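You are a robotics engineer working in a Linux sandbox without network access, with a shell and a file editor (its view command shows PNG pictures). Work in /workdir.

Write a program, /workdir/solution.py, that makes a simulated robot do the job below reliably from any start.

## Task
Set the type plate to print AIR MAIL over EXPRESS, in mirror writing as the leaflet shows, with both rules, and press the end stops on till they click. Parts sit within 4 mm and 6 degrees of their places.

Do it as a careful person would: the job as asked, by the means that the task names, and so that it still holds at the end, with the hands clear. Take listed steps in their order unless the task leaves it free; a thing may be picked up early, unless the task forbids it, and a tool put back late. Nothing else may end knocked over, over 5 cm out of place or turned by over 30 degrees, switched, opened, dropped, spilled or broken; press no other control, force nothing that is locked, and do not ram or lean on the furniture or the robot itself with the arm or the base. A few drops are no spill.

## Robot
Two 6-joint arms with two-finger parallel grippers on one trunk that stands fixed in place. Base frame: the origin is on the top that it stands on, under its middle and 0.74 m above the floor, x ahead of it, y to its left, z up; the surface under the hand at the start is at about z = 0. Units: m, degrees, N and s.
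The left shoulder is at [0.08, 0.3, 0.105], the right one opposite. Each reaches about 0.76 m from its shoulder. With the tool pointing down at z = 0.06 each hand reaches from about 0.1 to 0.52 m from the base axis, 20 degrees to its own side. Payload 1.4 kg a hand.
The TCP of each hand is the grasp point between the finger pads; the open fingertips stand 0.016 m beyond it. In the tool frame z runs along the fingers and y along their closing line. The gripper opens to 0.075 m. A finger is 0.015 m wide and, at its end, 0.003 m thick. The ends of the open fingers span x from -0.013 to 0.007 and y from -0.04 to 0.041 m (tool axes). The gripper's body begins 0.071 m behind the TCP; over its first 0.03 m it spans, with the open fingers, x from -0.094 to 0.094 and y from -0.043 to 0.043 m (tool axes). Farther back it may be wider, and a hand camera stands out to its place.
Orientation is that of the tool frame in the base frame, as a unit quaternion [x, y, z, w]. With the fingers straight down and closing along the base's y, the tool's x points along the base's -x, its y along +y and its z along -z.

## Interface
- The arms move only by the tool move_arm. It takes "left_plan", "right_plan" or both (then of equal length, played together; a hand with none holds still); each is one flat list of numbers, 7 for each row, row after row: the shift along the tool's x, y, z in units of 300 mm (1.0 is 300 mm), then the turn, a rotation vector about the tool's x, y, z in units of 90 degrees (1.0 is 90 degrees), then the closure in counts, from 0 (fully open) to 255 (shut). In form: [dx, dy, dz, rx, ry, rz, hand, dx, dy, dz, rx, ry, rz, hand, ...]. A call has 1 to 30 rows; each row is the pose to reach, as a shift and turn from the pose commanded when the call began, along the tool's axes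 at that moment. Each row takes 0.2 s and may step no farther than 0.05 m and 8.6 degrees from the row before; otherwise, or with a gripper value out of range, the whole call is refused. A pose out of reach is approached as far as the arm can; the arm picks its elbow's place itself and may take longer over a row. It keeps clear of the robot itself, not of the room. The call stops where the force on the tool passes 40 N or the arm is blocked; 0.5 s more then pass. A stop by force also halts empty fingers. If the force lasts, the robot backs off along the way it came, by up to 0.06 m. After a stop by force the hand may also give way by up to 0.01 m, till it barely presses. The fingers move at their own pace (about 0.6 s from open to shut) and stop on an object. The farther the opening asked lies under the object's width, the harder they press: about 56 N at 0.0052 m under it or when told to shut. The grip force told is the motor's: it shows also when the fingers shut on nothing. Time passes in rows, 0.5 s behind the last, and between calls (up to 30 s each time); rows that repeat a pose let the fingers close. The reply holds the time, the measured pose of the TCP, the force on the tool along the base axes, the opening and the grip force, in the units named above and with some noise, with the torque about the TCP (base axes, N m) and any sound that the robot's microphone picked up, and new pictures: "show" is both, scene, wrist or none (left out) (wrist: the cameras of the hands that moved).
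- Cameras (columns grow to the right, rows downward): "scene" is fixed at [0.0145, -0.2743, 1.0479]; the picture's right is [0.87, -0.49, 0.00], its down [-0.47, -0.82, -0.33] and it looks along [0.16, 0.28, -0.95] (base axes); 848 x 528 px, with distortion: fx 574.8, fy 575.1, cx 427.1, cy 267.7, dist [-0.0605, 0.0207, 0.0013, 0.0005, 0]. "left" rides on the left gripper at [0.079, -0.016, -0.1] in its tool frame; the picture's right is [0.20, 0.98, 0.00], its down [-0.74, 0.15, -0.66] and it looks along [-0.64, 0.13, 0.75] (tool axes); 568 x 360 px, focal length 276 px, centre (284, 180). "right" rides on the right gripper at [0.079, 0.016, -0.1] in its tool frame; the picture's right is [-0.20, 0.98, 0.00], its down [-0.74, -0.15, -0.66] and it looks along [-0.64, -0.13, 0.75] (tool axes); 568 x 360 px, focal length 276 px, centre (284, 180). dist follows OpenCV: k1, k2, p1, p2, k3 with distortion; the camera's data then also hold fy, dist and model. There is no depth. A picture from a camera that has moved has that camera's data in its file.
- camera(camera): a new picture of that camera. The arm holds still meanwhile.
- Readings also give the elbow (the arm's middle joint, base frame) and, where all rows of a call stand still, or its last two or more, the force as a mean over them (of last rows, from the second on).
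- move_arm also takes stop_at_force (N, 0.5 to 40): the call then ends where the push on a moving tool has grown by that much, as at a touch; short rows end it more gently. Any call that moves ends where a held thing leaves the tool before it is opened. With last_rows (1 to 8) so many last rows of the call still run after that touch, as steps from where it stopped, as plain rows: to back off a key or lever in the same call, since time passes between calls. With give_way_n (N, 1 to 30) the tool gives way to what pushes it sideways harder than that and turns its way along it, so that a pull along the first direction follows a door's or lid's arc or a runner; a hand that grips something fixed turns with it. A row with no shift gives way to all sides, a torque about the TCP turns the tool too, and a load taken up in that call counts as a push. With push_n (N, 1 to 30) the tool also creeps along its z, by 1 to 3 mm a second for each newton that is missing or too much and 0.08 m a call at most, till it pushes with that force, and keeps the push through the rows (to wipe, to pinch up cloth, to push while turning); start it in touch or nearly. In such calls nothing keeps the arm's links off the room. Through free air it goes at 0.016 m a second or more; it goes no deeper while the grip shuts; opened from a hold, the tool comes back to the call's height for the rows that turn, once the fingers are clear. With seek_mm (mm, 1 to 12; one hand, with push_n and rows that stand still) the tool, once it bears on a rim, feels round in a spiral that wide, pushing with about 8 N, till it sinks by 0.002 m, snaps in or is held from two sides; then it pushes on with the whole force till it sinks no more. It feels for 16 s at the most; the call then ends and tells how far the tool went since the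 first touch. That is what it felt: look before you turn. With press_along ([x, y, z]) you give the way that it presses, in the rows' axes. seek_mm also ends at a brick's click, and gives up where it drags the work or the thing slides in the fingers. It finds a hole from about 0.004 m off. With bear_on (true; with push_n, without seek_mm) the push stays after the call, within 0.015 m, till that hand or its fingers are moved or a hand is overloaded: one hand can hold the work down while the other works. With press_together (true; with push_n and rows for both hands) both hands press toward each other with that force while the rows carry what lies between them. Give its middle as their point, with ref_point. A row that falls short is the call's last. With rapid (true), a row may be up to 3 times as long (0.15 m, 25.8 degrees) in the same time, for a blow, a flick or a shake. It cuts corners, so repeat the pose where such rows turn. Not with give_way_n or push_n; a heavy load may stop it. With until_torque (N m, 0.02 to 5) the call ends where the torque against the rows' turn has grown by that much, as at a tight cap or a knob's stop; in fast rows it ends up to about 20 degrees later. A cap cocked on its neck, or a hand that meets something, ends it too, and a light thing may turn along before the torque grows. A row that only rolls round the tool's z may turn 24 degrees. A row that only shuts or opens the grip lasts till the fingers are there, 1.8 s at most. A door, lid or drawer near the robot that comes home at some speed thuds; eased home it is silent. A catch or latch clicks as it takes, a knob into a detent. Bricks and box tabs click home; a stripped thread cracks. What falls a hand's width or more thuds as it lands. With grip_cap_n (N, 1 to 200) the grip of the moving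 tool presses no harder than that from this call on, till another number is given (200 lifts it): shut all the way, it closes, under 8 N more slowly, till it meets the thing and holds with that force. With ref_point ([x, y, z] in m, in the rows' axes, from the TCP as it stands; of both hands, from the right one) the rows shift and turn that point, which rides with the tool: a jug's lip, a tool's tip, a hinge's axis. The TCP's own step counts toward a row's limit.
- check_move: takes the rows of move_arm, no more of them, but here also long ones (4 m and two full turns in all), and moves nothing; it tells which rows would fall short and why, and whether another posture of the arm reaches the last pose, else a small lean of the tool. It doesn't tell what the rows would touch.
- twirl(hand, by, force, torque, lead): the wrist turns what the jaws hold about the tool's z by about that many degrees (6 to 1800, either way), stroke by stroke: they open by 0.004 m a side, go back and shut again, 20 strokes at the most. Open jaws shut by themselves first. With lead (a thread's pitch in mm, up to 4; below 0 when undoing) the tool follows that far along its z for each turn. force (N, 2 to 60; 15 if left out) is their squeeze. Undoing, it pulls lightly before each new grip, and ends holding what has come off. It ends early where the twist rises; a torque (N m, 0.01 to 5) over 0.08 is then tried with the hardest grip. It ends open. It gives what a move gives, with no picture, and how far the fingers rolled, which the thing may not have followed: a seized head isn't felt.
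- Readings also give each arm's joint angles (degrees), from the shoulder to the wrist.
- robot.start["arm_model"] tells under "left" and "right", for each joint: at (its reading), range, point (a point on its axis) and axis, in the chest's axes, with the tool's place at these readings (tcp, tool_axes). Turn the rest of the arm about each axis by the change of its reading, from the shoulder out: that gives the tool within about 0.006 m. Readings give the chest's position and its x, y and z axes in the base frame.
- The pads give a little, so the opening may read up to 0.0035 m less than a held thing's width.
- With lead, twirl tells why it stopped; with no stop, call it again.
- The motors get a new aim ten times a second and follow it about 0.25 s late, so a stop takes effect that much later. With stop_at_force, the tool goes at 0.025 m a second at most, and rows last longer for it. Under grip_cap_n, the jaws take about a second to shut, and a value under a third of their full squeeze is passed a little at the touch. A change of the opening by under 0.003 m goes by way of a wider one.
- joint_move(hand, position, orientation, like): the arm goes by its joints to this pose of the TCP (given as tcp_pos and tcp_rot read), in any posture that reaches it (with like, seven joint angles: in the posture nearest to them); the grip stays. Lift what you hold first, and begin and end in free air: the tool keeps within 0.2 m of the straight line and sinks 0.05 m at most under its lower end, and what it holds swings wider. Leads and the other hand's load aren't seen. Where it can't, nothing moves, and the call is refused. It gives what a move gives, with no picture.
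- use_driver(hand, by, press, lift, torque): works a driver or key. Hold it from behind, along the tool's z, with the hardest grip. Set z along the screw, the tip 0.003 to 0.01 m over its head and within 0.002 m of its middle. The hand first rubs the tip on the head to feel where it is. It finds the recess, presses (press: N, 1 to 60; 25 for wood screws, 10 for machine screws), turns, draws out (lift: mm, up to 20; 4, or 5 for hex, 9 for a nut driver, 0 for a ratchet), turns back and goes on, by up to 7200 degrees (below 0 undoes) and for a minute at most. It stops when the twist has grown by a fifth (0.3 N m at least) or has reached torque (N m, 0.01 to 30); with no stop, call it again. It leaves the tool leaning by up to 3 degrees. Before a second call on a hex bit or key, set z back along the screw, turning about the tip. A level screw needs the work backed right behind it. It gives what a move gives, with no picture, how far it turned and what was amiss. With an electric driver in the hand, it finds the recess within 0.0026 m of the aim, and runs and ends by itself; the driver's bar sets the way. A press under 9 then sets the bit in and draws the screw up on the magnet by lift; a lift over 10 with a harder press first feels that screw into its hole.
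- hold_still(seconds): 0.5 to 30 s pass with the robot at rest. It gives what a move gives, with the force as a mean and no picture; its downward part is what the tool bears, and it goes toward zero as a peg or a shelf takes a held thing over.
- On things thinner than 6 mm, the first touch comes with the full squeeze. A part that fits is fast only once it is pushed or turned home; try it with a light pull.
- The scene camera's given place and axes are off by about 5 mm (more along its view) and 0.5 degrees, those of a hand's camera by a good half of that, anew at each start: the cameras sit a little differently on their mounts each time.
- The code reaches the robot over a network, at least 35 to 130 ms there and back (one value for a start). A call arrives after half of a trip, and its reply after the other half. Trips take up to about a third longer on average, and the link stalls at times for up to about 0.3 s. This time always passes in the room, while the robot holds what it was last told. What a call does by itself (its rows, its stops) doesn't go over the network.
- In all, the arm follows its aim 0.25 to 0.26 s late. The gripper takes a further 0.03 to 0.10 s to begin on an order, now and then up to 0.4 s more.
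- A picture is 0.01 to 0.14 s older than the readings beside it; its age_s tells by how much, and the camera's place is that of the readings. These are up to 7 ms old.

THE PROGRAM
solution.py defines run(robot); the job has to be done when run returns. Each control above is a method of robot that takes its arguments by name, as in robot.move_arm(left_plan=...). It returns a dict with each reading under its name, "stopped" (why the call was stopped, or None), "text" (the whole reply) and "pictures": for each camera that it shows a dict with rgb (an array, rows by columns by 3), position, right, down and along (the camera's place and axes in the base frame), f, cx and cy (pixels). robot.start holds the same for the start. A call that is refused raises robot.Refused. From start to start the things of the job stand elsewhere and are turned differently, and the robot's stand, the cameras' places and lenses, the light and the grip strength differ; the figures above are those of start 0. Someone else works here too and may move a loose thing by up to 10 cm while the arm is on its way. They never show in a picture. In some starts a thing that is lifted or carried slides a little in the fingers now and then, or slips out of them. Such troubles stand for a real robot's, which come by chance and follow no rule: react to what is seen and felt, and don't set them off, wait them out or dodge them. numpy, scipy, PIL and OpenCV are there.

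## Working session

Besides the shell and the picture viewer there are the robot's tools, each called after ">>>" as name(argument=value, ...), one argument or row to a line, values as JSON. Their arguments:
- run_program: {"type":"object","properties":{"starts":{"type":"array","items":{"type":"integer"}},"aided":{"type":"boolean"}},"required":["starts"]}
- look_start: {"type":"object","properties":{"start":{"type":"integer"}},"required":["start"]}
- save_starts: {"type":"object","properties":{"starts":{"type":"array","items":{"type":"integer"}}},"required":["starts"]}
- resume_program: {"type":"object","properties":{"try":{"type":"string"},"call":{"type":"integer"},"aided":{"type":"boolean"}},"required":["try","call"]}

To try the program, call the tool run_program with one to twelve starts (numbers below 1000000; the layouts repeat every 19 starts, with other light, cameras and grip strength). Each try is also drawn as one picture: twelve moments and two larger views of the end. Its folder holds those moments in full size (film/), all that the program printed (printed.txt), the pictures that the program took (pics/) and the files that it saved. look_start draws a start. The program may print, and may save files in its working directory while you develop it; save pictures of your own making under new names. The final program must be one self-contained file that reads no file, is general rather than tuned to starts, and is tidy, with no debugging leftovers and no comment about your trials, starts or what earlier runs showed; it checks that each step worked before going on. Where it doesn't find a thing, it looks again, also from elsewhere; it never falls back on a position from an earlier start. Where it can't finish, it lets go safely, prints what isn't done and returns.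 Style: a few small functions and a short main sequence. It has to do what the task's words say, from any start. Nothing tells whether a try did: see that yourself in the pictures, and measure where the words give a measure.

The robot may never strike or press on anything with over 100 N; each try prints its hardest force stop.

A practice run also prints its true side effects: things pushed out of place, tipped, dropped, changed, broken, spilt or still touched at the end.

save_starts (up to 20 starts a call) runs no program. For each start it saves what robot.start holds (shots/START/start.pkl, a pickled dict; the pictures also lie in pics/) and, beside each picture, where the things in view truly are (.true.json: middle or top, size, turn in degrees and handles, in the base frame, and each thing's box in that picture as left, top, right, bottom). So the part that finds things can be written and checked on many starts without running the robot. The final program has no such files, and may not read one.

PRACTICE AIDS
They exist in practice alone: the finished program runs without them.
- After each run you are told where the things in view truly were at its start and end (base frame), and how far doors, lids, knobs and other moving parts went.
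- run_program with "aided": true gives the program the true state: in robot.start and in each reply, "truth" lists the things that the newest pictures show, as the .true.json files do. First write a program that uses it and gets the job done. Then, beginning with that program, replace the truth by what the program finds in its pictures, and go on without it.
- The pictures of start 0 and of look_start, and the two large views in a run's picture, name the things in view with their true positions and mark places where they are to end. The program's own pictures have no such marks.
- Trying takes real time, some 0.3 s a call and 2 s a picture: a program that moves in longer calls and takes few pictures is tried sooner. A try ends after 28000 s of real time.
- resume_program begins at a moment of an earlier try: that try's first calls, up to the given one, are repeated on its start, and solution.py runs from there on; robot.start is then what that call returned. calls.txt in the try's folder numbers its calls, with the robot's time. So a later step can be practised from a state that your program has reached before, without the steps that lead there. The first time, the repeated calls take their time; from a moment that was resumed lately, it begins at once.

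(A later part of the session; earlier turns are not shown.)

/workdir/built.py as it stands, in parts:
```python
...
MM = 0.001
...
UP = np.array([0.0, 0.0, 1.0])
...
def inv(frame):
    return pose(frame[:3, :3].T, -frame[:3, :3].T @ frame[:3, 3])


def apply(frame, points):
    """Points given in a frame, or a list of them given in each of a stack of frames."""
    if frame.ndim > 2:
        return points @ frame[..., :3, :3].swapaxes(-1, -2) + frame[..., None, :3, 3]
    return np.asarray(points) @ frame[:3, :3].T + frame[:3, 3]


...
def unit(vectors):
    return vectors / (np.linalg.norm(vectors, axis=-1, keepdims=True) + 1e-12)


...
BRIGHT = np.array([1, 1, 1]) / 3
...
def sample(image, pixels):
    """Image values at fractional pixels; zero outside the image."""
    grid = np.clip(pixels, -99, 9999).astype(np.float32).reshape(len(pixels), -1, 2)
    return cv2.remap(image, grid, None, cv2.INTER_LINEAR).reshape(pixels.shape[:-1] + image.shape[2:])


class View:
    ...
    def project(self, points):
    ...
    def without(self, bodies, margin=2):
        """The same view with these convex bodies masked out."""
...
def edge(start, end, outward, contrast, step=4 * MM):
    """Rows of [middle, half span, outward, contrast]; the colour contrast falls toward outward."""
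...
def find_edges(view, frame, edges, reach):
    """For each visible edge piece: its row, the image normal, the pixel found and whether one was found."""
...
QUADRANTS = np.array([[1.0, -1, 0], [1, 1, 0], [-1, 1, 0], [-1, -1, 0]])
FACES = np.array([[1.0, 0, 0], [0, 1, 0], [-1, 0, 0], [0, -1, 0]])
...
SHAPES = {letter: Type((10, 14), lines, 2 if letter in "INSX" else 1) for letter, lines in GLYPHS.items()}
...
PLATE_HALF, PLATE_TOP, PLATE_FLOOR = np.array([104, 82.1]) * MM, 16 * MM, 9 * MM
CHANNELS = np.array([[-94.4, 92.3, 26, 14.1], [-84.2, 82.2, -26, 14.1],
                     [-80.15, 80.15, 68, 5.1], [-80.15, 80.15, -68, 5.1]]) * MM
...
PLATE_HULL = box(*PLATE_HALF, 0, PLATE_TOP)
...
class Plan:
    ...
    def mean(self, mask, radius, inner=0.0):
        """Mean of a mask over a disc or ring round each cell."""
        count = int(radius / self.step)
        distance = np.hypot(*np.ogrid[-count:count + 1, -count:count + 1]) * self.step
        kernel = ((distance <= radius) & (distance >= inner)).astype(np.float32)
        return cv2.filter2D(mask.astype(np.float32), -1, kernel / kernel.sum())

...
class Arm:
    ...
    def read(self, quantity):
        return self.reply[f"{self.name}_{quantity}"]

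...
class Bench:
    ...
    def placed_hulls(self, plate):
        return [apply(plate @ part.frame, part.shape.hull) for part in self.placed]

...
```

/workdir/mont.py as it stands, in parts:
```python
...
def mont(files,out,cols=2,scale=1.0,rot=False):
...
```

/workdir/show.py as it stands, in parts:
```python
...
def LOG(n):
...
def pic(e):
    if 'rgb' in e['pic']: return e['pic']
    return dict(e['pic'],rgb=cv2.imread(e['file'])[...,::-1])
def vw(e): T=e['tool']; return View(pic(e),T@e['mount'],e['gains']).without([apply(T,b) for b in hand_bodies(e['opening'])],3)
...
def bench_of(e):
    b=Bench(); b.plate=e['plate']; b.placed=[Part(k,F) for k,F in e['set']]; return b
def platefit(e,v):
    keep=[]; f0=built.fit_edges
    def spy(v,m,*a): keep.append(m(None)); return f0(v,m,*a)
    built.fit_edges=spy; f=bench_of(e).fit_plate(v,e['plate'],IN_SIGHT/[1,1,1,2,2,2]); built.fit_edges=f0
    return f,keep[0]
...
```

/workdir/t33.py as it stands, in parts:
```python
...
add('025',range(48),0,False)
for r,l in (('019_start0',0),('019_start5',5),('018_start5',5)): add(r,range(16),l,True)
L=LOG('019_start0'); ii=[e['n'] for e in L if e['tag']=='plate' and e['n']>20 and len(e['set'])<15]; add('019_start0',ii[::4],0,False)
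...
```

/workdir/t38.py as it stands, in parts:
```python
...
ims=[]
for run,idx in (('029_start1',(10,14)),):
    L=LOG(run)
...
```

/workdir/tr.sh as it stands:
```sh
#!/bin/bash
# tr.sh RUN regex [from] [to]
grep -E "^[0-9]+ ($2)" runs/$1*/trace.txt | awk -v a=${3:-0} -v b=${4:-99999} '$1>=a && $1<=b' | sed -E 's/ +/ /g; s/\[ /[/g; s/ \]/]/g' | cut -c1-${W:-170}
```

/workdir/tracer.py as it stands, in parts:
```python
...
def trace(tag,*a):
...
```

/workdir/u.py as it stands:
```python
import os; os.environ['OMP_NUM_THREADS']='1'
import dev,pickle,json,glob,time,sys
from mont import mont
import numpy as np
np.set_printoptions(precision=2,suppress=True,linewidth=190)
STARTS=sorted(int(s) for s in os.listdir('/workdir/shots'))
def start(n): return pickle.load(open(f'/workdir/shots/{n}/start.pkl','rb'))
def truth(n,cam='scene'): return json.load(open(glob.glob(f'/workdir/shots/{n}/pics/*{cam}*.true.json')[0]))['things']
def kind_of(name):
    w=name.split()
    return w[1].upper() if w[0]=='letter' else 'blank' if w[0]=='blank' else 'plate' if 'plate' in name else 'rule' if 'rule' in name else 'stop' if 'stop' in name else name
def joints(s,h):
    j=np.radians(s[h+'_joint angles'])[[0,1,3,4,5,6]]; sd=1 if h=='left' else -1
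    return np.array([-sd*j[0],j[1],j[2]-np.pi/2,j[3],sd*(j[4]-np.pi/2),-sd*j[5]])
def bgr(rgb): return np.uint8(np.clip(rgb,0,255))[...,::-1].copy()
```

View /workdir/v/m.png

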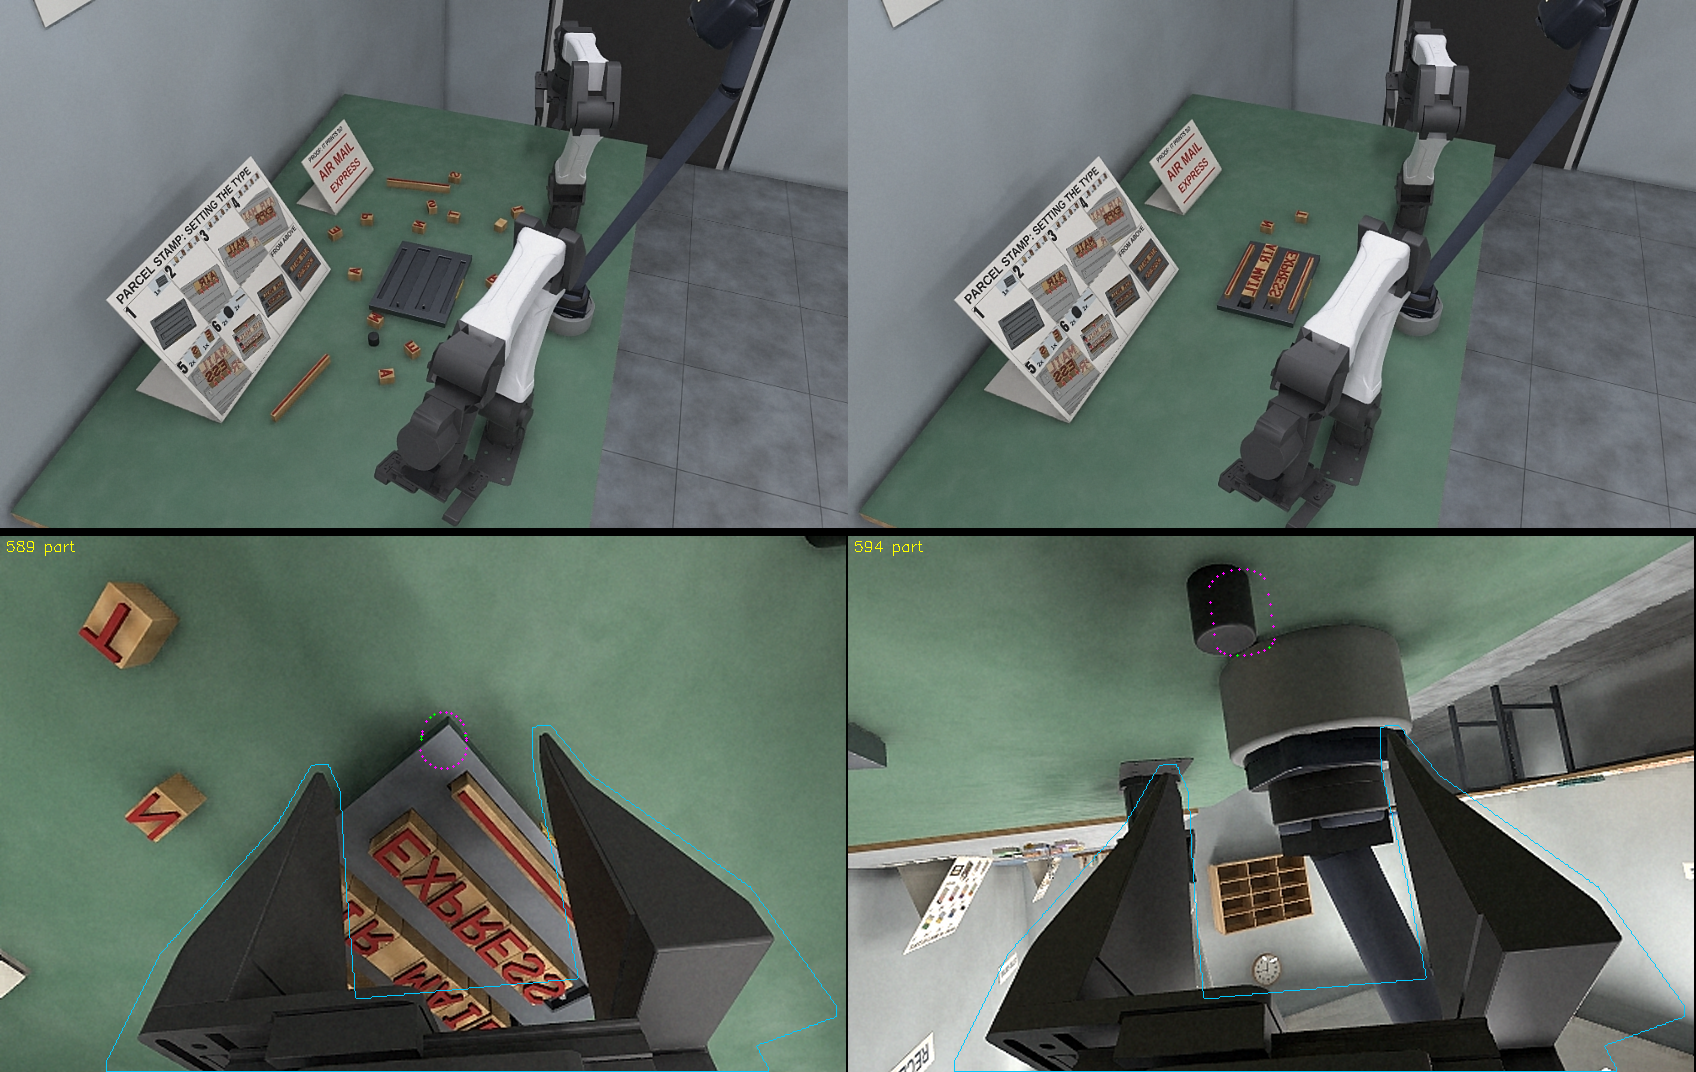

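```bash
cd /workdir && W=110 ./tr.sh 029_start3 "move|grasp|aim|sunk|setback" 528 612;  W=110 ./tr.sh 029_start3 "held|plate" 528 560; W=110 ./tr.sh 029_start3 "move|grasp|aim|sunk|setback" 680 699
```

```text
528 move rule cost 0.39 left (0.534,0.136,-84) lean 35 w 10 spot None
533 grasp L t=807.2 [1.2 0. 2.3 0. 0. 0.]
540 aim L t=815.5 [-0.7 0.1 0.4 -0.9 0.6 -0.1]
543 aim L t=817.0 [-0.6 -1.2 -1.5 0.9 0.2 -0.]
546 aim L t=818.2 [-1.1 -3.1 -1.7 -0. 0.5 -0.3]
549 aim L t=819.5 [0. 1.6 0.6 0.1 -0.1 0.1]
552 aim L t=820.7 [-0.5 -0.4 -1.9 -0.1 0.1 0.2]
555 sunk L t=823.4 [2.8 3.2 8.7 0.7 -0.7 0.6] [-1.1, 0.4, 8.0]
558 aim L t=826.1 [-0.8 0.3 -0.8 -1.4 -0.1 0.]
561 aim L t=827.8 [0.7 1.3 0.5 1.4 -0.1 0.2]
564 aim L t=829.0 [-1.9 -2.6 -1.5 -0.2 0.4 -0.2]
567 aim L t=830.3 [0.9 1.6 0.5 0.1 -0.2 0.]
570 aim L t=831.6 [0.6 0.4 -0.4 0. 0. 0.]
573 sunk L t=834.2 [1.2 -1. 5.1 -0.1 -0.7 0.1] [0.2, 4.4, 4.2]
576 aim L t=836.9 [-1.7 -1.3 1.8 -1.8 -0.5 -0.]
579 aim L t=838.6 [0.6 0.1 -0.4 1.2 -0. 0.3]
582 sunk L t=841.3 [1.8 1.7 8.7 1.7 -0.5 0.6] [0.2, -0.2, 8.5]
585 aim L t=844.0 [-1.8 -0.5 -1.7 -0.6 0.7 -0.3]
588 aim L t=845.5 [0.6 1.8 0.8 0.8 -0.1 -0.]
591 aim L t=846.7 [-0.1 -0.4 0.9 0.4 -0.2 -0.2]
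594 sunk L t=849.4 [4.7 -0.9 6.4 0.2 -1.7 -0.4] [0.2, -0.1, 4.3]
597 aim L t=852.1 [-0.8 0.4 2.1 -1.3 -0.3 -0.2]
600 aim L t=853.8 [-0.1 0.8 0.5 1.2 -0.2 0.5]
603 aim L t=855.0 [-1.3 -2.4 -0.6 0.1 0. -0.4]
606 aim L t=856.3 [-0. 0.5 -0.3 0. 0.1 -0.1]
609 sunk L t=859.0 [3. 4.6 8.1 0.4 -0.5 0.3] [-0.5, 0.2, 7.6]
610 setback the part does not go in
535 held L t=810.3 [22, 22, 22, 21, 23, 21, 23] 0.96 [0.2 0.3 0.2 0.2 -0.2 0.1]
536 held L t=813.8 [18, 18, 18, 18, 18, 18, 18] 0.78 [0. 0.1 -0. 0.1 0. -0.1]
537 plate L t=813.8 31 0.94 0.94 [2.2 -0.6 -0.5 0.3 0.3 -0.]
538 held L t=815.5 [20, 20, 20, 20, 19, 20, 19] 0.87 [0. 0.1 -0.1 0.1 0.1 -0.2]
539 plate L t=815.5 23 0.92 0.92 [-0. 0.1 -0.5 1.1 0.1 -0.1]
541 held L t=817.0 [21] 0.91 [0.1 0.1 -0.1 0.1 0. -0.2]
542 plate L t=817.0 21 0.91 0.91 [-0. 0.1 -0.8 -0.1 0.1 -0.2]
544 held L t=818.2 [21] 0.91 [0. 0.1 -0.2 0.1 0.1 -0.2]
545 plate L t=818.2 22 0.96 0.96 [-0. 1.8 -0.4 -0.2 -0.1 0.3]
547 held L t=819.5 [21] 0.91 [0. 0.1 -0.2 0. 0.1 -0.2]
548 plate L t=819.5 23 0.96 0.96 [0. -0.5 -0.1 -0.1 0. -0.]
550 held L t=820.7 [21] 0.91 [0. 0.1 -0.1 0.1 0.1 -0.2]
551 plate L t=820.7 23 1.00 1.00 [-0. -1.2 -0.3 -0.2 0.1 -0.3]
553 held L t=823.4 [20] 0.91 [0.1 0.1 0.2 0.1 0.1 -0.2]
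554 plate L t=823.4 23 1.00 1.00 [-0. -0.4 -0.6 -0.1 0.1 0.]
556 held L t=826.1 [21, 21, 21, 21, 19, 21, 18] 0.91 [0. 0. 0. 0.1 0.2 -0.2]
557 plate L t=826.1 24 0.92 0.92 [-0. 1.2 0.2 1.3 0.2 0.2]
559 held L t=827.8 [22] 0.96 [0.1 0. 0.1 0.1 0.2 -0.2]
560 plate L t=827.8 22 0.92 0.92 [-0. -1. -0.6 -0.2 -0. -0.2]
681 move rule cost 0.01 left (0.212,-0.040,-92) lean 15 w 10 spot None
685 grasp L t=966.1 [0.3 0. -0.7 0. -0.1 0.]
692 aim L t=972.5 [0.6 0.2 -1.3 0.1 -0.1 0.]
695 aim L t=974.0 [0. -0.4 1.6 -0.1 -0. 0.1]
698 sunk L t=976.7 [-0.9 -0.5 0.4 -0.1 0. 0.2] [0.2, -0.1, 4.5]
699 move stop cost 0.01 right (0.364,-0.192,120) lean 15 w 21 spot None
```

```bash
cd /workdir && cat > st.py <<'E'
import sys,glob,collections,numpy as np
R=collections.defaultdict(list)
for pat in sys.argv[1:]:
  for d in sorted(glob.glob(f'/workdir/runs/{pat}*')):
    cur=None
    for l in open(d+'/trace.txt'):
        w=l.split()
        if w[1]=='move':
            cur=dict(aim=0,tries=0,hits=[]) if 'None' in l else None
            if cur: R[(w[2] if w[2] in('rule','stop') else 'block',int(w[w.index('lean')+1]))].append(cur)
        elif cur:
            cur['aim']+=w[1]=='aim'; cur['tries']+=w[1]=='sunk' or w[2]=='down'
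            if w[1]=='plate': cur['hits'].append(int(w[4]))
for k,v in sorted(R.items()):
    v=[c for c in v if c['aim']]
    if v: print(k,len(v),'aims',np.mean([c['aim'] for c in v]).round(1),'tries',[c['tries'] for c in v if c['tries']!=1],'hits',np.percentile(np.concatenate([c['hits'] for c in v]),[0,10,50]))
E
python3 st.py 029; python3 show.py 029_start3 2 1.5 None 551 554 694 697
```

```text
('block', 15) 37 aims 2.2 tries [] hits [ 74.   89.  108.5]
('block', 25) 10 aims 3.5 tries [2] hits [60. 67. 97.]
('block', 35) 3 aims 2.3 tries [] hits [40.  50.1 78.5]
('rule', 15) 7 aims 4.7 tries [5] hits [25. 34. 57.]
('rule', 35) 1 aims 19.0 tries [5] hits [20. 22. 23.]
('stop', 15) 6 aims 3.7 tries [2, 2] hits [32. 41. 52.]
```

View /workdir/v/m.png

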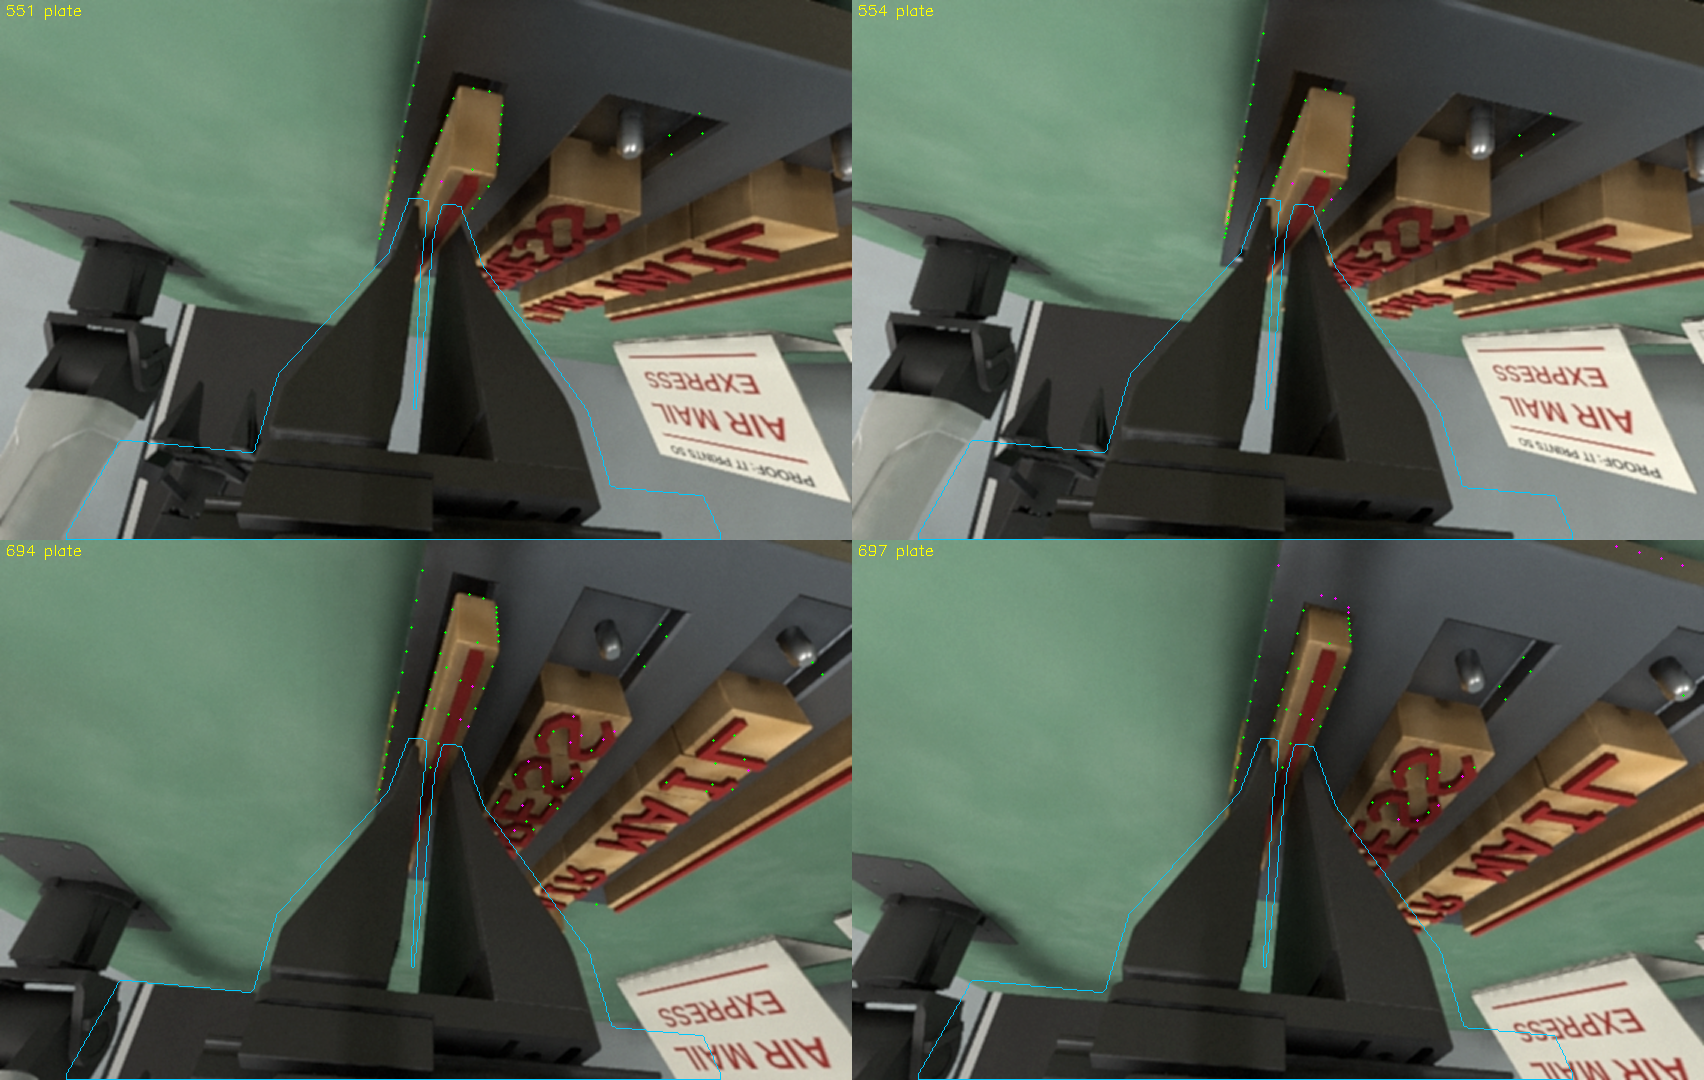

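```bash
cd /workdir && W=110 ./tr.sh 029_start3 "move|grasp|aim|sunk|setback" 613 677;  W=110 ./tr.sh 029_start3 "held|plate|part" 613 640; python3 show.py 029_start3 2 1.5 None 628 631 643 646
```

```text
614 move rule cost 0.01 left (0.211,-0.045,-91) lean 15 w 10 spot None
618 grasp L t=891.2 [-0.4 0. 0.3 0. 0. 0.]
625 aim L t=897.9 [0.1 -0.6 -1.7 -0.3 0.1 0.1]
628 aim L t=899.4 [1.5 0.7 1. 0.1 -0.3 0.1]
631 aim L t=900.6 [-0.9 -0.9 -0.5 -0.3 0.3 0.1]
634 aim L t=901.9 [-0.2 0.2 -0.3 -0. 0.1 0.1]
637 sunk L t=904.5 [1.6 1.6 8.6 0.5 0.1 0.4] [0.6, 0.4, 9.2]
640 aim L t=907.2 [-0.6 -0.1 -3.3 0.4 0. -0.3]
643 aim L t=908.5 [-0. -0.1 -0.6 0.2 -0.2 -0.3]
646 aim L t=910.0 [0. -0.3 1.1 0. -0.1 0.2]
649 sunk L t=912.7 [-1.7 -0.5 3. -0.1 -0.8 0.4] [-2.7, 3.7, 3.1]
652 aim L t=915.4 [0.6 1.4 -0. -0.1 -0.2 0.]
655 aim L t=916.9 [-0.3 0.4 1.2 0. -0.1 0.1]
658 sunk L t=919.6 [0.7 1.1 8.2 0.5 0.2 0.2] [0.3, -0.1, 7.2]
661 aim L t=922.3 [0.4 -0.9 0.8 0.3 -0.6 -0.2]
664 aim L t=924.0 [0.1 0.1 0.5 -0.1 -0. -0.]
667 sunk L t=926.6 [3.8 0.6 3.9 -0.6 -1. 0.6] [-0.3, 0.7, 3.0]
670 aim L t=929.3 [-1.8 -0.1 -1.1 0.4 -0.4 -0.1]
673 aim L t=930.8 [0. 0.4 -0.9 -0.1 0.2 -0.]
676 sunk L t=933.5 [1.4 1.2 8. 0.3 0.6 0.1] [0.6, -1.1, 9.8]
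677 setback the part does not go in
615 part L t=887.9 rule(0.211,-0.047,-90) 89 0.92 [-1.2 -1.4 2.5 0.1 1.4 -0.1]
616 part L t=889.7 rule(0.210,-0.048,-90) 96 0.91 [-1. 0.2 -0. -0.3 0.3 0.2]
617 part L t=891.2 rule(0.211,-0.047,-90) 98 0.93 [-1.1 1.2 0.1 -0.2 0.2 0.2]
620 held L t=894.3 [25, 26, 26, 26, 26, 26, 6] 0.89 [0.3 0.1 0.6 0. -0.1 -0.1]
621 held L t=896.4 [26, 26, 26, 26, 26, 25, 19] 0.93 [0.2 0. 0.5 -0.1 0.1 -0.1]
622 plate L t=896.4 77 0.91 0.90 [-4.8 -0.2 0.4 0.1 -0.2 0.2]
623 held L t=897.9 [26, 26, 26, 25, 26, 27, 10] 0.93 [0.2 0. 0.5 -0.1 0.1 -0.1]
624 plate L t=897.9 53 0.90 0.80 [-1.7 1.3 -0.3 0.4 -0.4 0.2]
626 held L t=899.4 [28] 1.00 [0.1 0. 0.4 -0.1 0.2 -0.2]
627 plate L t=899.4 41 0.82 0.67 [-1.6 -0.2 -0.2 0.4 -0.3 0.]
629 held L t=900.6 [28] 1.00 [0.1 0. 0.4 -0.1 0.2 -0.2]
630 plate L t=900.6 39 0.78 0.50 [-0.2 0.7 -0.3 0.4 -0.4 0.1]
632 held L t=901.9 [28] 1.00 [0.1 0. 0.4 -0.1 0.2 -0.2]
633 plate L t=901.9 42 0.86 0.67 [-0.2 -0.1 0.4 0.3 -0.3 -0.]
635 held L t=904.5 [28] 1.00 [0.1 0. 0.4 -0.1 0.6 -0.3]
636 plate L t=904.5 32 0.74 0.74 [-0.7 0.3 -0.3 0.5 -0.6 -0.]
638 held L t=907.2 [27, 28, 27, 28, 28, 28, 11] 0.96 [0.1 0. 0.5 -0.1 0.5 -0.3]
639 plate L t=907.2 52 0.87 0.73 [-0.9 0.8 0.4 0.1 -0.3 0.3]
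```

View /workdir/v/m.png

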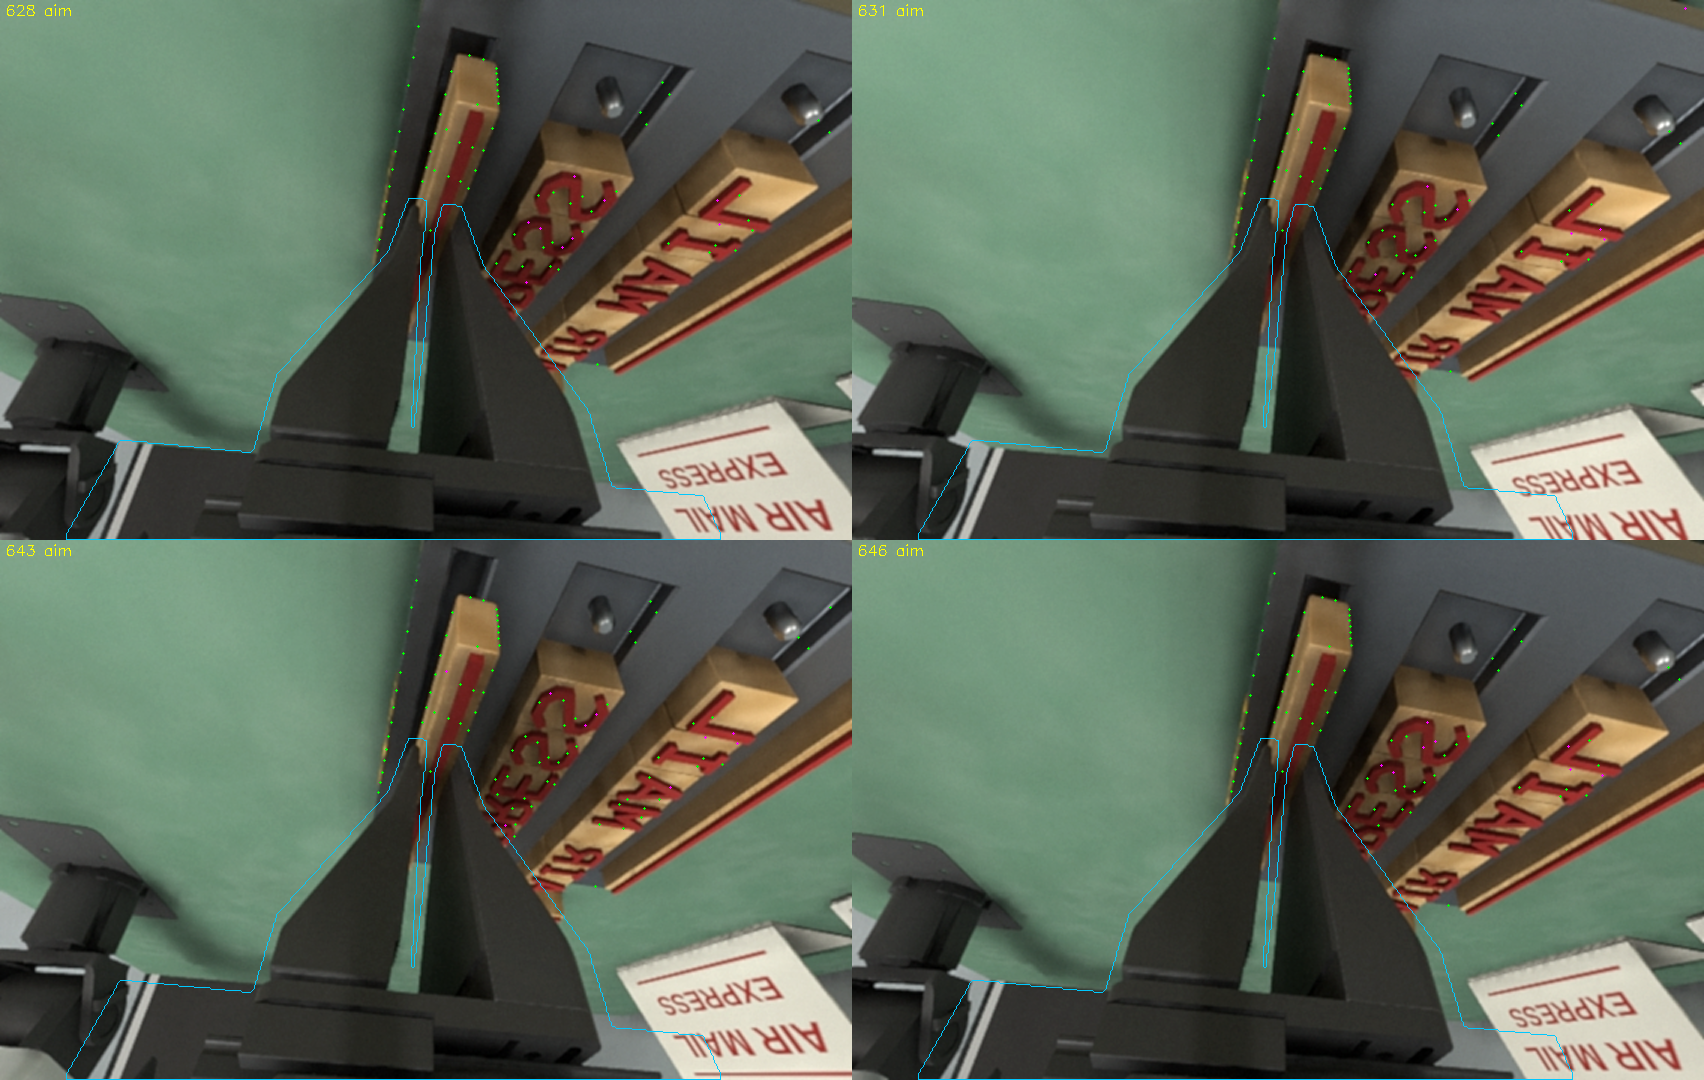

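```bash
cd /workdir && cat > t43.py <<'E'
from show import *
import collections
def rims(eye):
    rows=[];tag=[]
    for c,(left,right,middle,half) in enumerate(CHANNELS):
        corners=QUADRANTS*[(right-left)/2,half,0]+[(left+right)/2,middle,PLATE_TOP]
        for i,outward in enumerate(FACES):
            a,b=corners[i],corners[(i+1)%4]; inset=unit(b-a)*2*MM
            w=edge(a+inset,b-inset,-outward,BRIGHT,(3+7*(i%2))*MM); s=eye-w[:,:3]
            w=w[(s@outward)/s[:,2]>0.15]; rows.append(w); tag+=[('rule' if c>1 else 'line',('end','side')[i%2])]*len(w)
    for i,outward in enumerate(FACES):
        a,b=PLATE_HULL[4+i],PLATE_HULL[4+(i+1)%4]
        w=edge(a,b,outward-UP,BRIGHT,8*MM)[1:-1]; s=eye-w[:,:3]; w=w[(s@outward)/s[:,2]>0.15]; rows.append(w); tag+=[('top','')]*len(w)
    return np.vstack(rows),tag
R=collections.defaultdict(list)
for run in ('029_start0','029_start1','029_start2','029_start3','019_start5'):
    L=[e for e in LOG(run) if e['tag']=='plate' and e.get('file') and len(e['set'])<13][::3]
    for e in L:
        v=vw(e)
        if 'H' in e: v=v.without([apply(e['tool']@e['H'],SHAPES[e['kind']].hull)])
        f,_=platefit(e,v)
        if f.hits<70 or f.share<.85: continue
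        F=f.frame; eye=apply(inv(F),v.camera[:3,3]); E,tag=rims(eye); v2=v.without(bench_of(e).placed_hulls(F),3)
        for t in set(tag):
            ee,n,tg,fo=find_edges(v2,F,E[[x==t for x in tag]],3)
            if not len(ee): continue
            W=apply(F,ee[:,:3]); p=v.project(W); o=ee[:,6:9]*[1,1,0]; sc=((v.project(W+o@F[:3,:3].T*MM)-p)*n).sum(1)
            s=eye-ee[:,:3]; slope=np.abs((s*o).sum(1))/s[:,2]
            R[t]+=list(zip(fo,((tg-p)*n).sum(1)/sc,((tg-p)*n).sum(1),slope,[run]*len(fo)))
for t,v in sorted(R.items()):
    A=np.array([x[:4] for x in v],float)
    for lo,hi in((.15,.4),(.4,.8),(.8,9)):
        B=A[(A[:,3]>lo)&(A[:,3]<hi)]
        if len(B)>5 and B[:,0].sum()>3: G=B[B[:,0]>0]; print(t,lo,len(B),'found',B[:,0].mean().round(2),'mm',np.percentile(G[:,1],[10,25,50,75,90]),'px',np.percentile(G[:,2],[10,50,90]))
E
python3 t43.py
```

```text
('line', 'end') 0.4 183 found 0.81 mm [-1.15 -1.08 -1.   -0.8   0.48] px [-2.72 -2.21  0.93]
('line', 'end') 0.8 176 found 0.31 mm [-0.65 -0.46  1.49  1.86  1.99] px [-1.14  2.51  3.2 ]
('line', 'side') 0.15 855 found 0.83 mm [-1.43 -1.33 -1.22 -1.15 -1.08] px [-3.01 -2.36 -1.66]
('line', 'side') 0.4 48 found 0.96 mm [-1.53 -1.4  -1.15 -1.01 -0.81] px [-2.43 -1.57 -0.94]
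('rule', 'end') 0.15 16 found 0.56 mm [-1.32 -1.11 -0.99 -0.93 -0.81] px [-3.27 -3.06 -2.38]
('rule', 'end') 0.4 108 found 0.94 mm [-1.03 -0.92 -0.77 -0.61 -0.22] px [-2.66 -1.69 -0.49]
('rule', 'end') 0.8 96 found 0.88 mm [0.62 1.22 1.58 1.95 2.39] px [1.21 2.44 3.  ]
('rule', 'side') 0.15 397 found 0.86 mm [-1.37 -1.28 -1.18 -1.09 -0.73] px [-2.97 -2.22 -0.98]
('rule', 'side') 0.4 1575 found 0.98 mm [-1.28 -1.17 -1.06 -0.82 -0.55] px [-2.39 -1.74 -0.73]
('rule', 'side') 0.8 530 found 0.91 mm [-0.96 -0.83 -0.74 -0.61  0.41] px [-1.56 -1.02  0.28]
('top', '') 0.15 45 found 0.98 mm [-0.75 -0.64 -0.56 -0.37 -0.23] px [-2.77 -1.97 -0.8 ]
('top', '') 0.4 295 found 0.36 mm [-0.52 -0.41 -0.22 -0.07  0.06] px [-1.4  -0.52  0.13]
```

```bash
cd /workdir && cat > t44.py <<'E'
from show import *
exec(open('t43.py').read().split('R=coll')[0].split('import collections')[1])
ims=[]
for run in ('029_start0','029_start1','029_start2','029_start3'):
    L=[e for e in LOG(run) if e['tag']=='plate' and e.get('file') and len(e['set'])<15]
    got=[]
    for e in L[::2]:
        eye=apply(inv(e['plate']),(e['tool']@e['mount'])[:3,3])
        if (-.08-eye[0])/(eye[2]-.016)<.85: continue
        v=vw(e)
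        if 'H' in e: v=v.without([apply(e['tool']@e['H'],SHAPES[e['kind']].hull)])
        f,_=platefit(e,v); F=f.frame
        for c in (2,3):
            p=v.project(apply(F,np.array([-.08015,CHANNELS[c,2],.016])))
            if f.hits>60 and 25<p[0]<540 and 22<p[1]<330 and sample(v.clear,p[None,None])>0: got.append((e,v,F,c,p,f.hits,(-.08-eye[0])/(eye[2]-.016)))
    for e,v,F,c,p,h,sl in got[::max(1,len(got)//3)][:3]:
        S=7; x0,y0=int(p[0])-24,int(p[1])-20; im=cv2.resize(bgr(pic(e)['rgb']*e['gains']*2)[y0:y0+44,x0:x0+50],None,fx=S,fy=S,interpolation=cv2.INTER_CUBIC)
        l,r,m,hf=CHANNELS[c]; q=v.project(apply(F,np.array([[l+.02,m-hf,.016],[l,m-hf,.016],[l,m+hf,.016],[l+.02,m+hf,.016]])))
        cv2.polylines(im,[np.int32((q-[x0,y0]+.5)*S)],False,(0,255,255)); cv2.putText(im,f"{run[-1]} {e['n']} h{h} s{sl:.2f}",(3,15),0,.5,(0,255,0)); ims.append(im)
mont(ims,'v/m.png',4)
E
python3 t44.py
```

```text
(no output)
```

View /workdir/v/m.png

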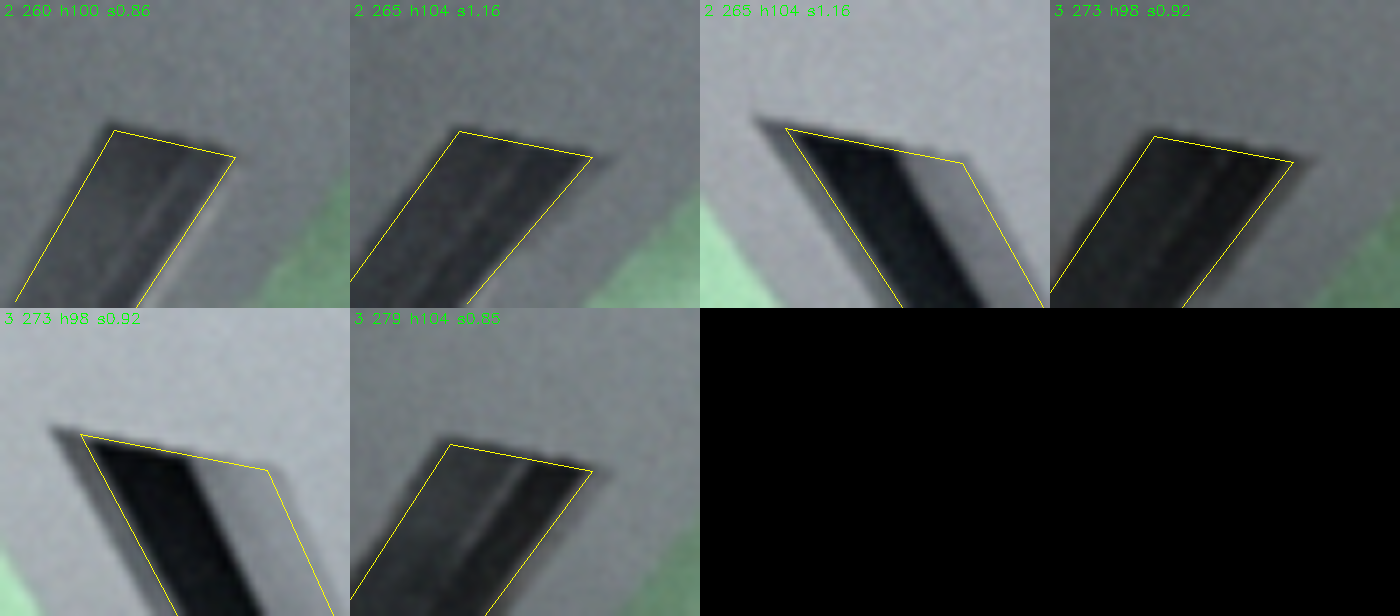

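```bash
cd /workdir && sed -i "s/('end','side')\[i%2\])/('+end','side','-end','side')[i])/; s/-outward,BRIGHT,(3+7/-outward,BRIGHT,(3+7/; s/w=edge(a+inset,b-inset,/w=edge(a+inset+outward*MM,b-inset+outward*MM,/" t43.py && python3 t43.py | grep -v top
```

```text
('line', '+end') 0.4 112 found 0.74 mm [-0.07 -0.04  0.02  0.21  1.49] px [-0.17  0.05  2.91]
('line', '-end') 0.4 62 found 1.0 mm [-0.18 -0.11 -0.    0.12  0.26] px [-0.4  -0.01  0.61]
('line', '-end') 0.8 40 found 0.42 mm [0.31 0.33 0.38 0.52 0.63] px [0.54 0.71 1.12]
('line', 'side') 0.15 821 found 0.88 mm [-0.44 -0.34 -0.22 -0.14 -0.07] px [-0.74 -0.48 -0.13]
('line', 'side') 0.4 48 found 1.0 mm [-0.54 -0.43 -0.1  -0.    0.18] px [-0.76 -0.19  0.21]
('rule', '+end') 0.15 10 found 1.0 mm [-0.49 -0.47 -0.31 -0.07  0.05] px [-1.55 -0.96  0.16]
('rule', '+end') 0.4 84 found 0.92 mm [-0.02  0.11  0.25  0.49  0.75] px [-0.04  0.61  1.78]
('rule', '+end') 0.8 80 found 0.1 mm [1.79 1.93 2.02 2.16 2.24] px [3.   3.07 3.27]
('rule', '-end') 0.15 6 found 1.0 mm [-0.31 -0.21  0.03  0.08  0.09] px [-0.72  0.12  0.31]
('rule', '-end') 0.4 22 found 1.0 mm [-0.    0.09  0.16  0.29  0.38] px [-0.01  0.39  0.95]
('rule', '-end') 0.8 12 found 0.67 mm [0.42 0.44 0.52 0.77 0.95] px [0.66 0.8  1.76]
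('rule', 'side') 0.15 413 found 0.9 mm [-0.37 -0.28 -0.19 -0.08  0.24] px [-0.6  -0.39  0.34]
('rule', 'side') 0.4 1564 found 0.99 mm [-0.28 -0.16 -0.04  0.19  0.44] px [-0.43 -0.08  0.62]
('rule', 'side') 0.8 458 found 0.93 mm [0.03 0.16 0.26 0.35 0.63] px [0.04 0.37 0.8 ]
```

```bash
cd /workdir && sed -e "s/(-.08-eye\[0\])/(eye[0]-.08)/g; s/\[-.08015,/[.08015,/; s/l,r,m,hf=CHANNELS\[c\]/r,l,m,hf=CHANNELS[c]/; s/l+.02/l-.02/g; s/'029_start3')/'029_start3','019_start5')/" t44.py > t45.py && python3 t45.py
```

```text
(no output)
```

View /workdir/v/m.png

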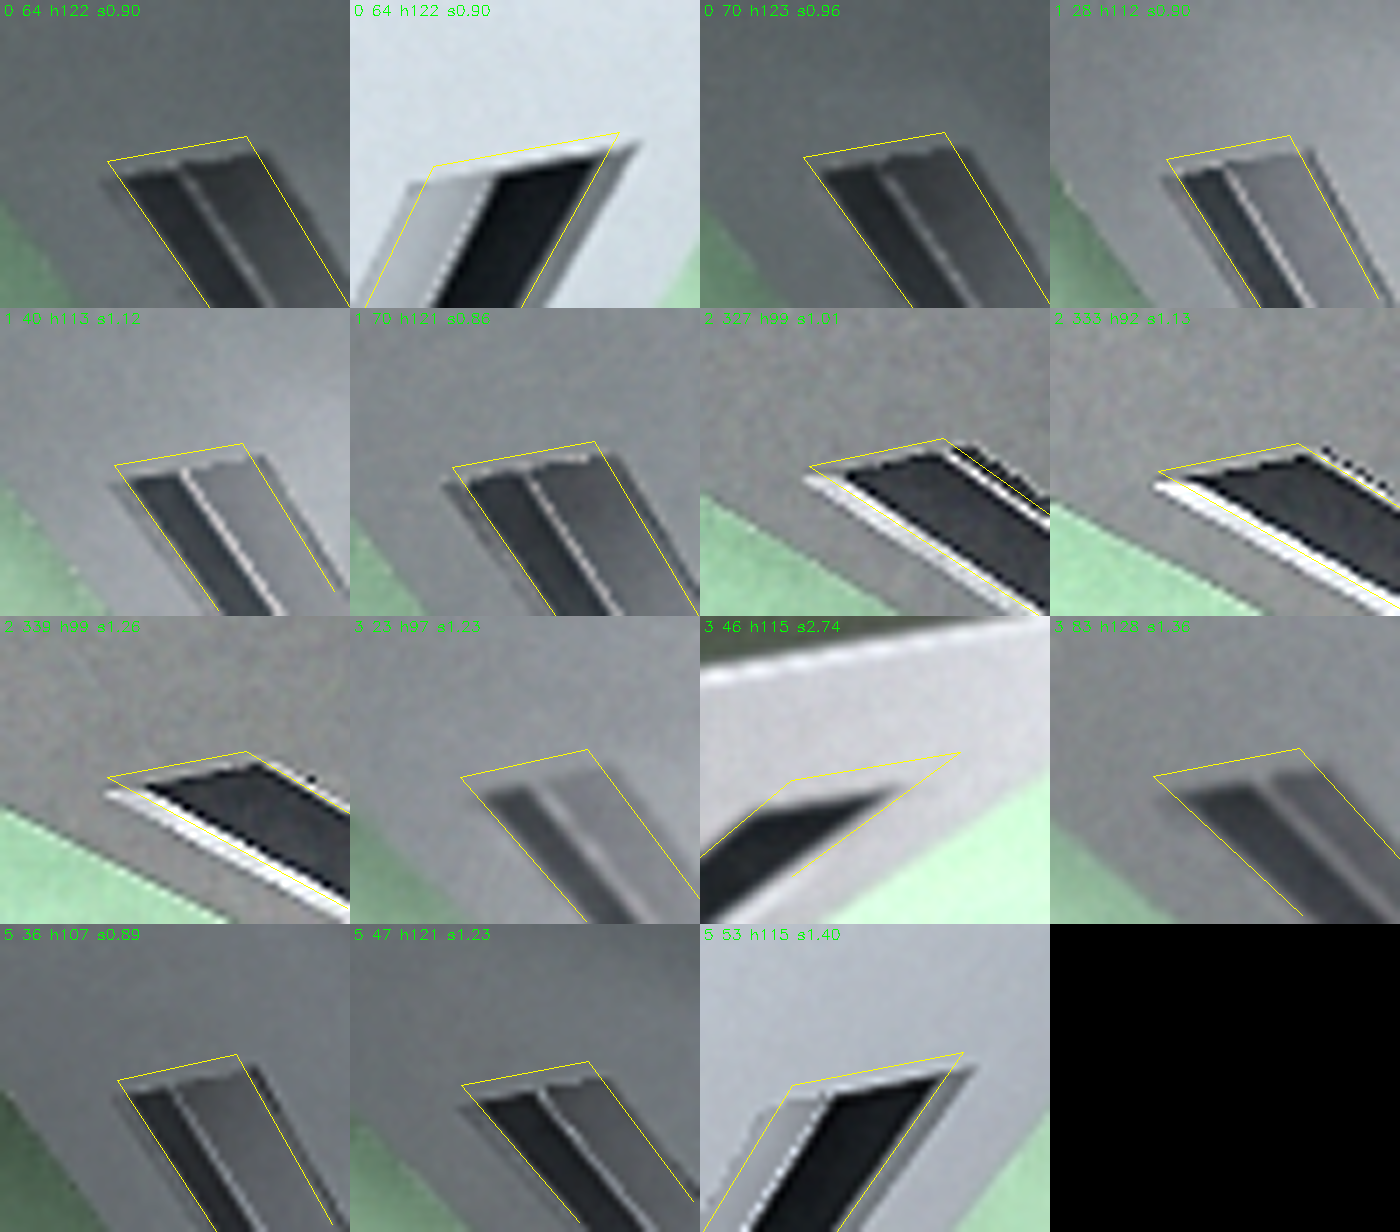

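```bash
cd /workdir && W=110 ./tr.sh 029_start0 "move|plate|aim|sunk|slide" 42 75; python3 show.py 029_start0 1 2.6 "(0,0,568,230)" 52 64
```

```text
42 move I cost 0.01 right (0.325,-0.408,-155) lean 15 w 28 spot None
50 plate R t=107.3 96 0.86 0.84 [-0.4 -0.2 0.3 -0.2 -0. 0.3]
52 plate R t=108.8 106 0.88 0.82 [-0.4 0. 0.3 -0.1 -0. 0.1]
53 aim R t=108.8 [0.3 0.1 -0.8 -0. 0.1 -0.1]
55 plate R t=110.2 118 0.94 0.92 [1.5 -0. 0.2 -0.1 0.2 -0.1]
56 aim R t=110.2 [-1.2 0.2 0.8 0. -0.3 0.1]
58 plate R t=112.6 121 0.96 0.90 [-0.3 -0.5 -0.5 -0. 0.1 -0.]
59 sunk R t=112.6 [-1.6 0.2 -1. -0.1 -0.3 0.2] [0.2, -0.5, 7.6]
61 plate R t=113.4 121 0.96 0.90 [0.3 0.4 0.3 0.1 0.1 -0.]
62 slide R t=113.4 [-6.6 0.2 -0.9 -0.1 -0.4 0.1] [-1.0, -0.9, 0.9]
64 plate R t=115.3 122 0.96 0.91 [1.4 1.4 0. -0. 0.1 -0.2]
65 slide R t=115.3 [-3.4 0.2 -0.8 0.3 -0.1 0.5] [0.6, 1.2, 1.0]
67 plate R t=116.7 124 0.98 0.93 [0.7 0.5 0.1 0. -0. -0.1]
68 slide R t=116.7 [-2.7 0.1 -0.7 0.2 0.9 0.8] [0.2, 2.0, 0.4]
70 plate R t=118.2 123 0.95 0.89 [0.6 0.5 -0.3 0.1 -0.1 -0.]
71 slide R t=118.2 [-2.7 0.1 -0.5 0.1 1.7 1.] [-0.6, 3.2, 0.0]
73 plate R t=119.6 125 0.96 0.91 [0.8 0.4 -0.5 0.1 -0.1 -0.1]
74 slide R t=119.6 [-2.8 0.1 -0. -0. 2.7 1.2] [0.9, 3.4, 0.1]
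75 move R cost 0.01 left (0.250,0.365,-60) lean 15 w 28 spot None
```

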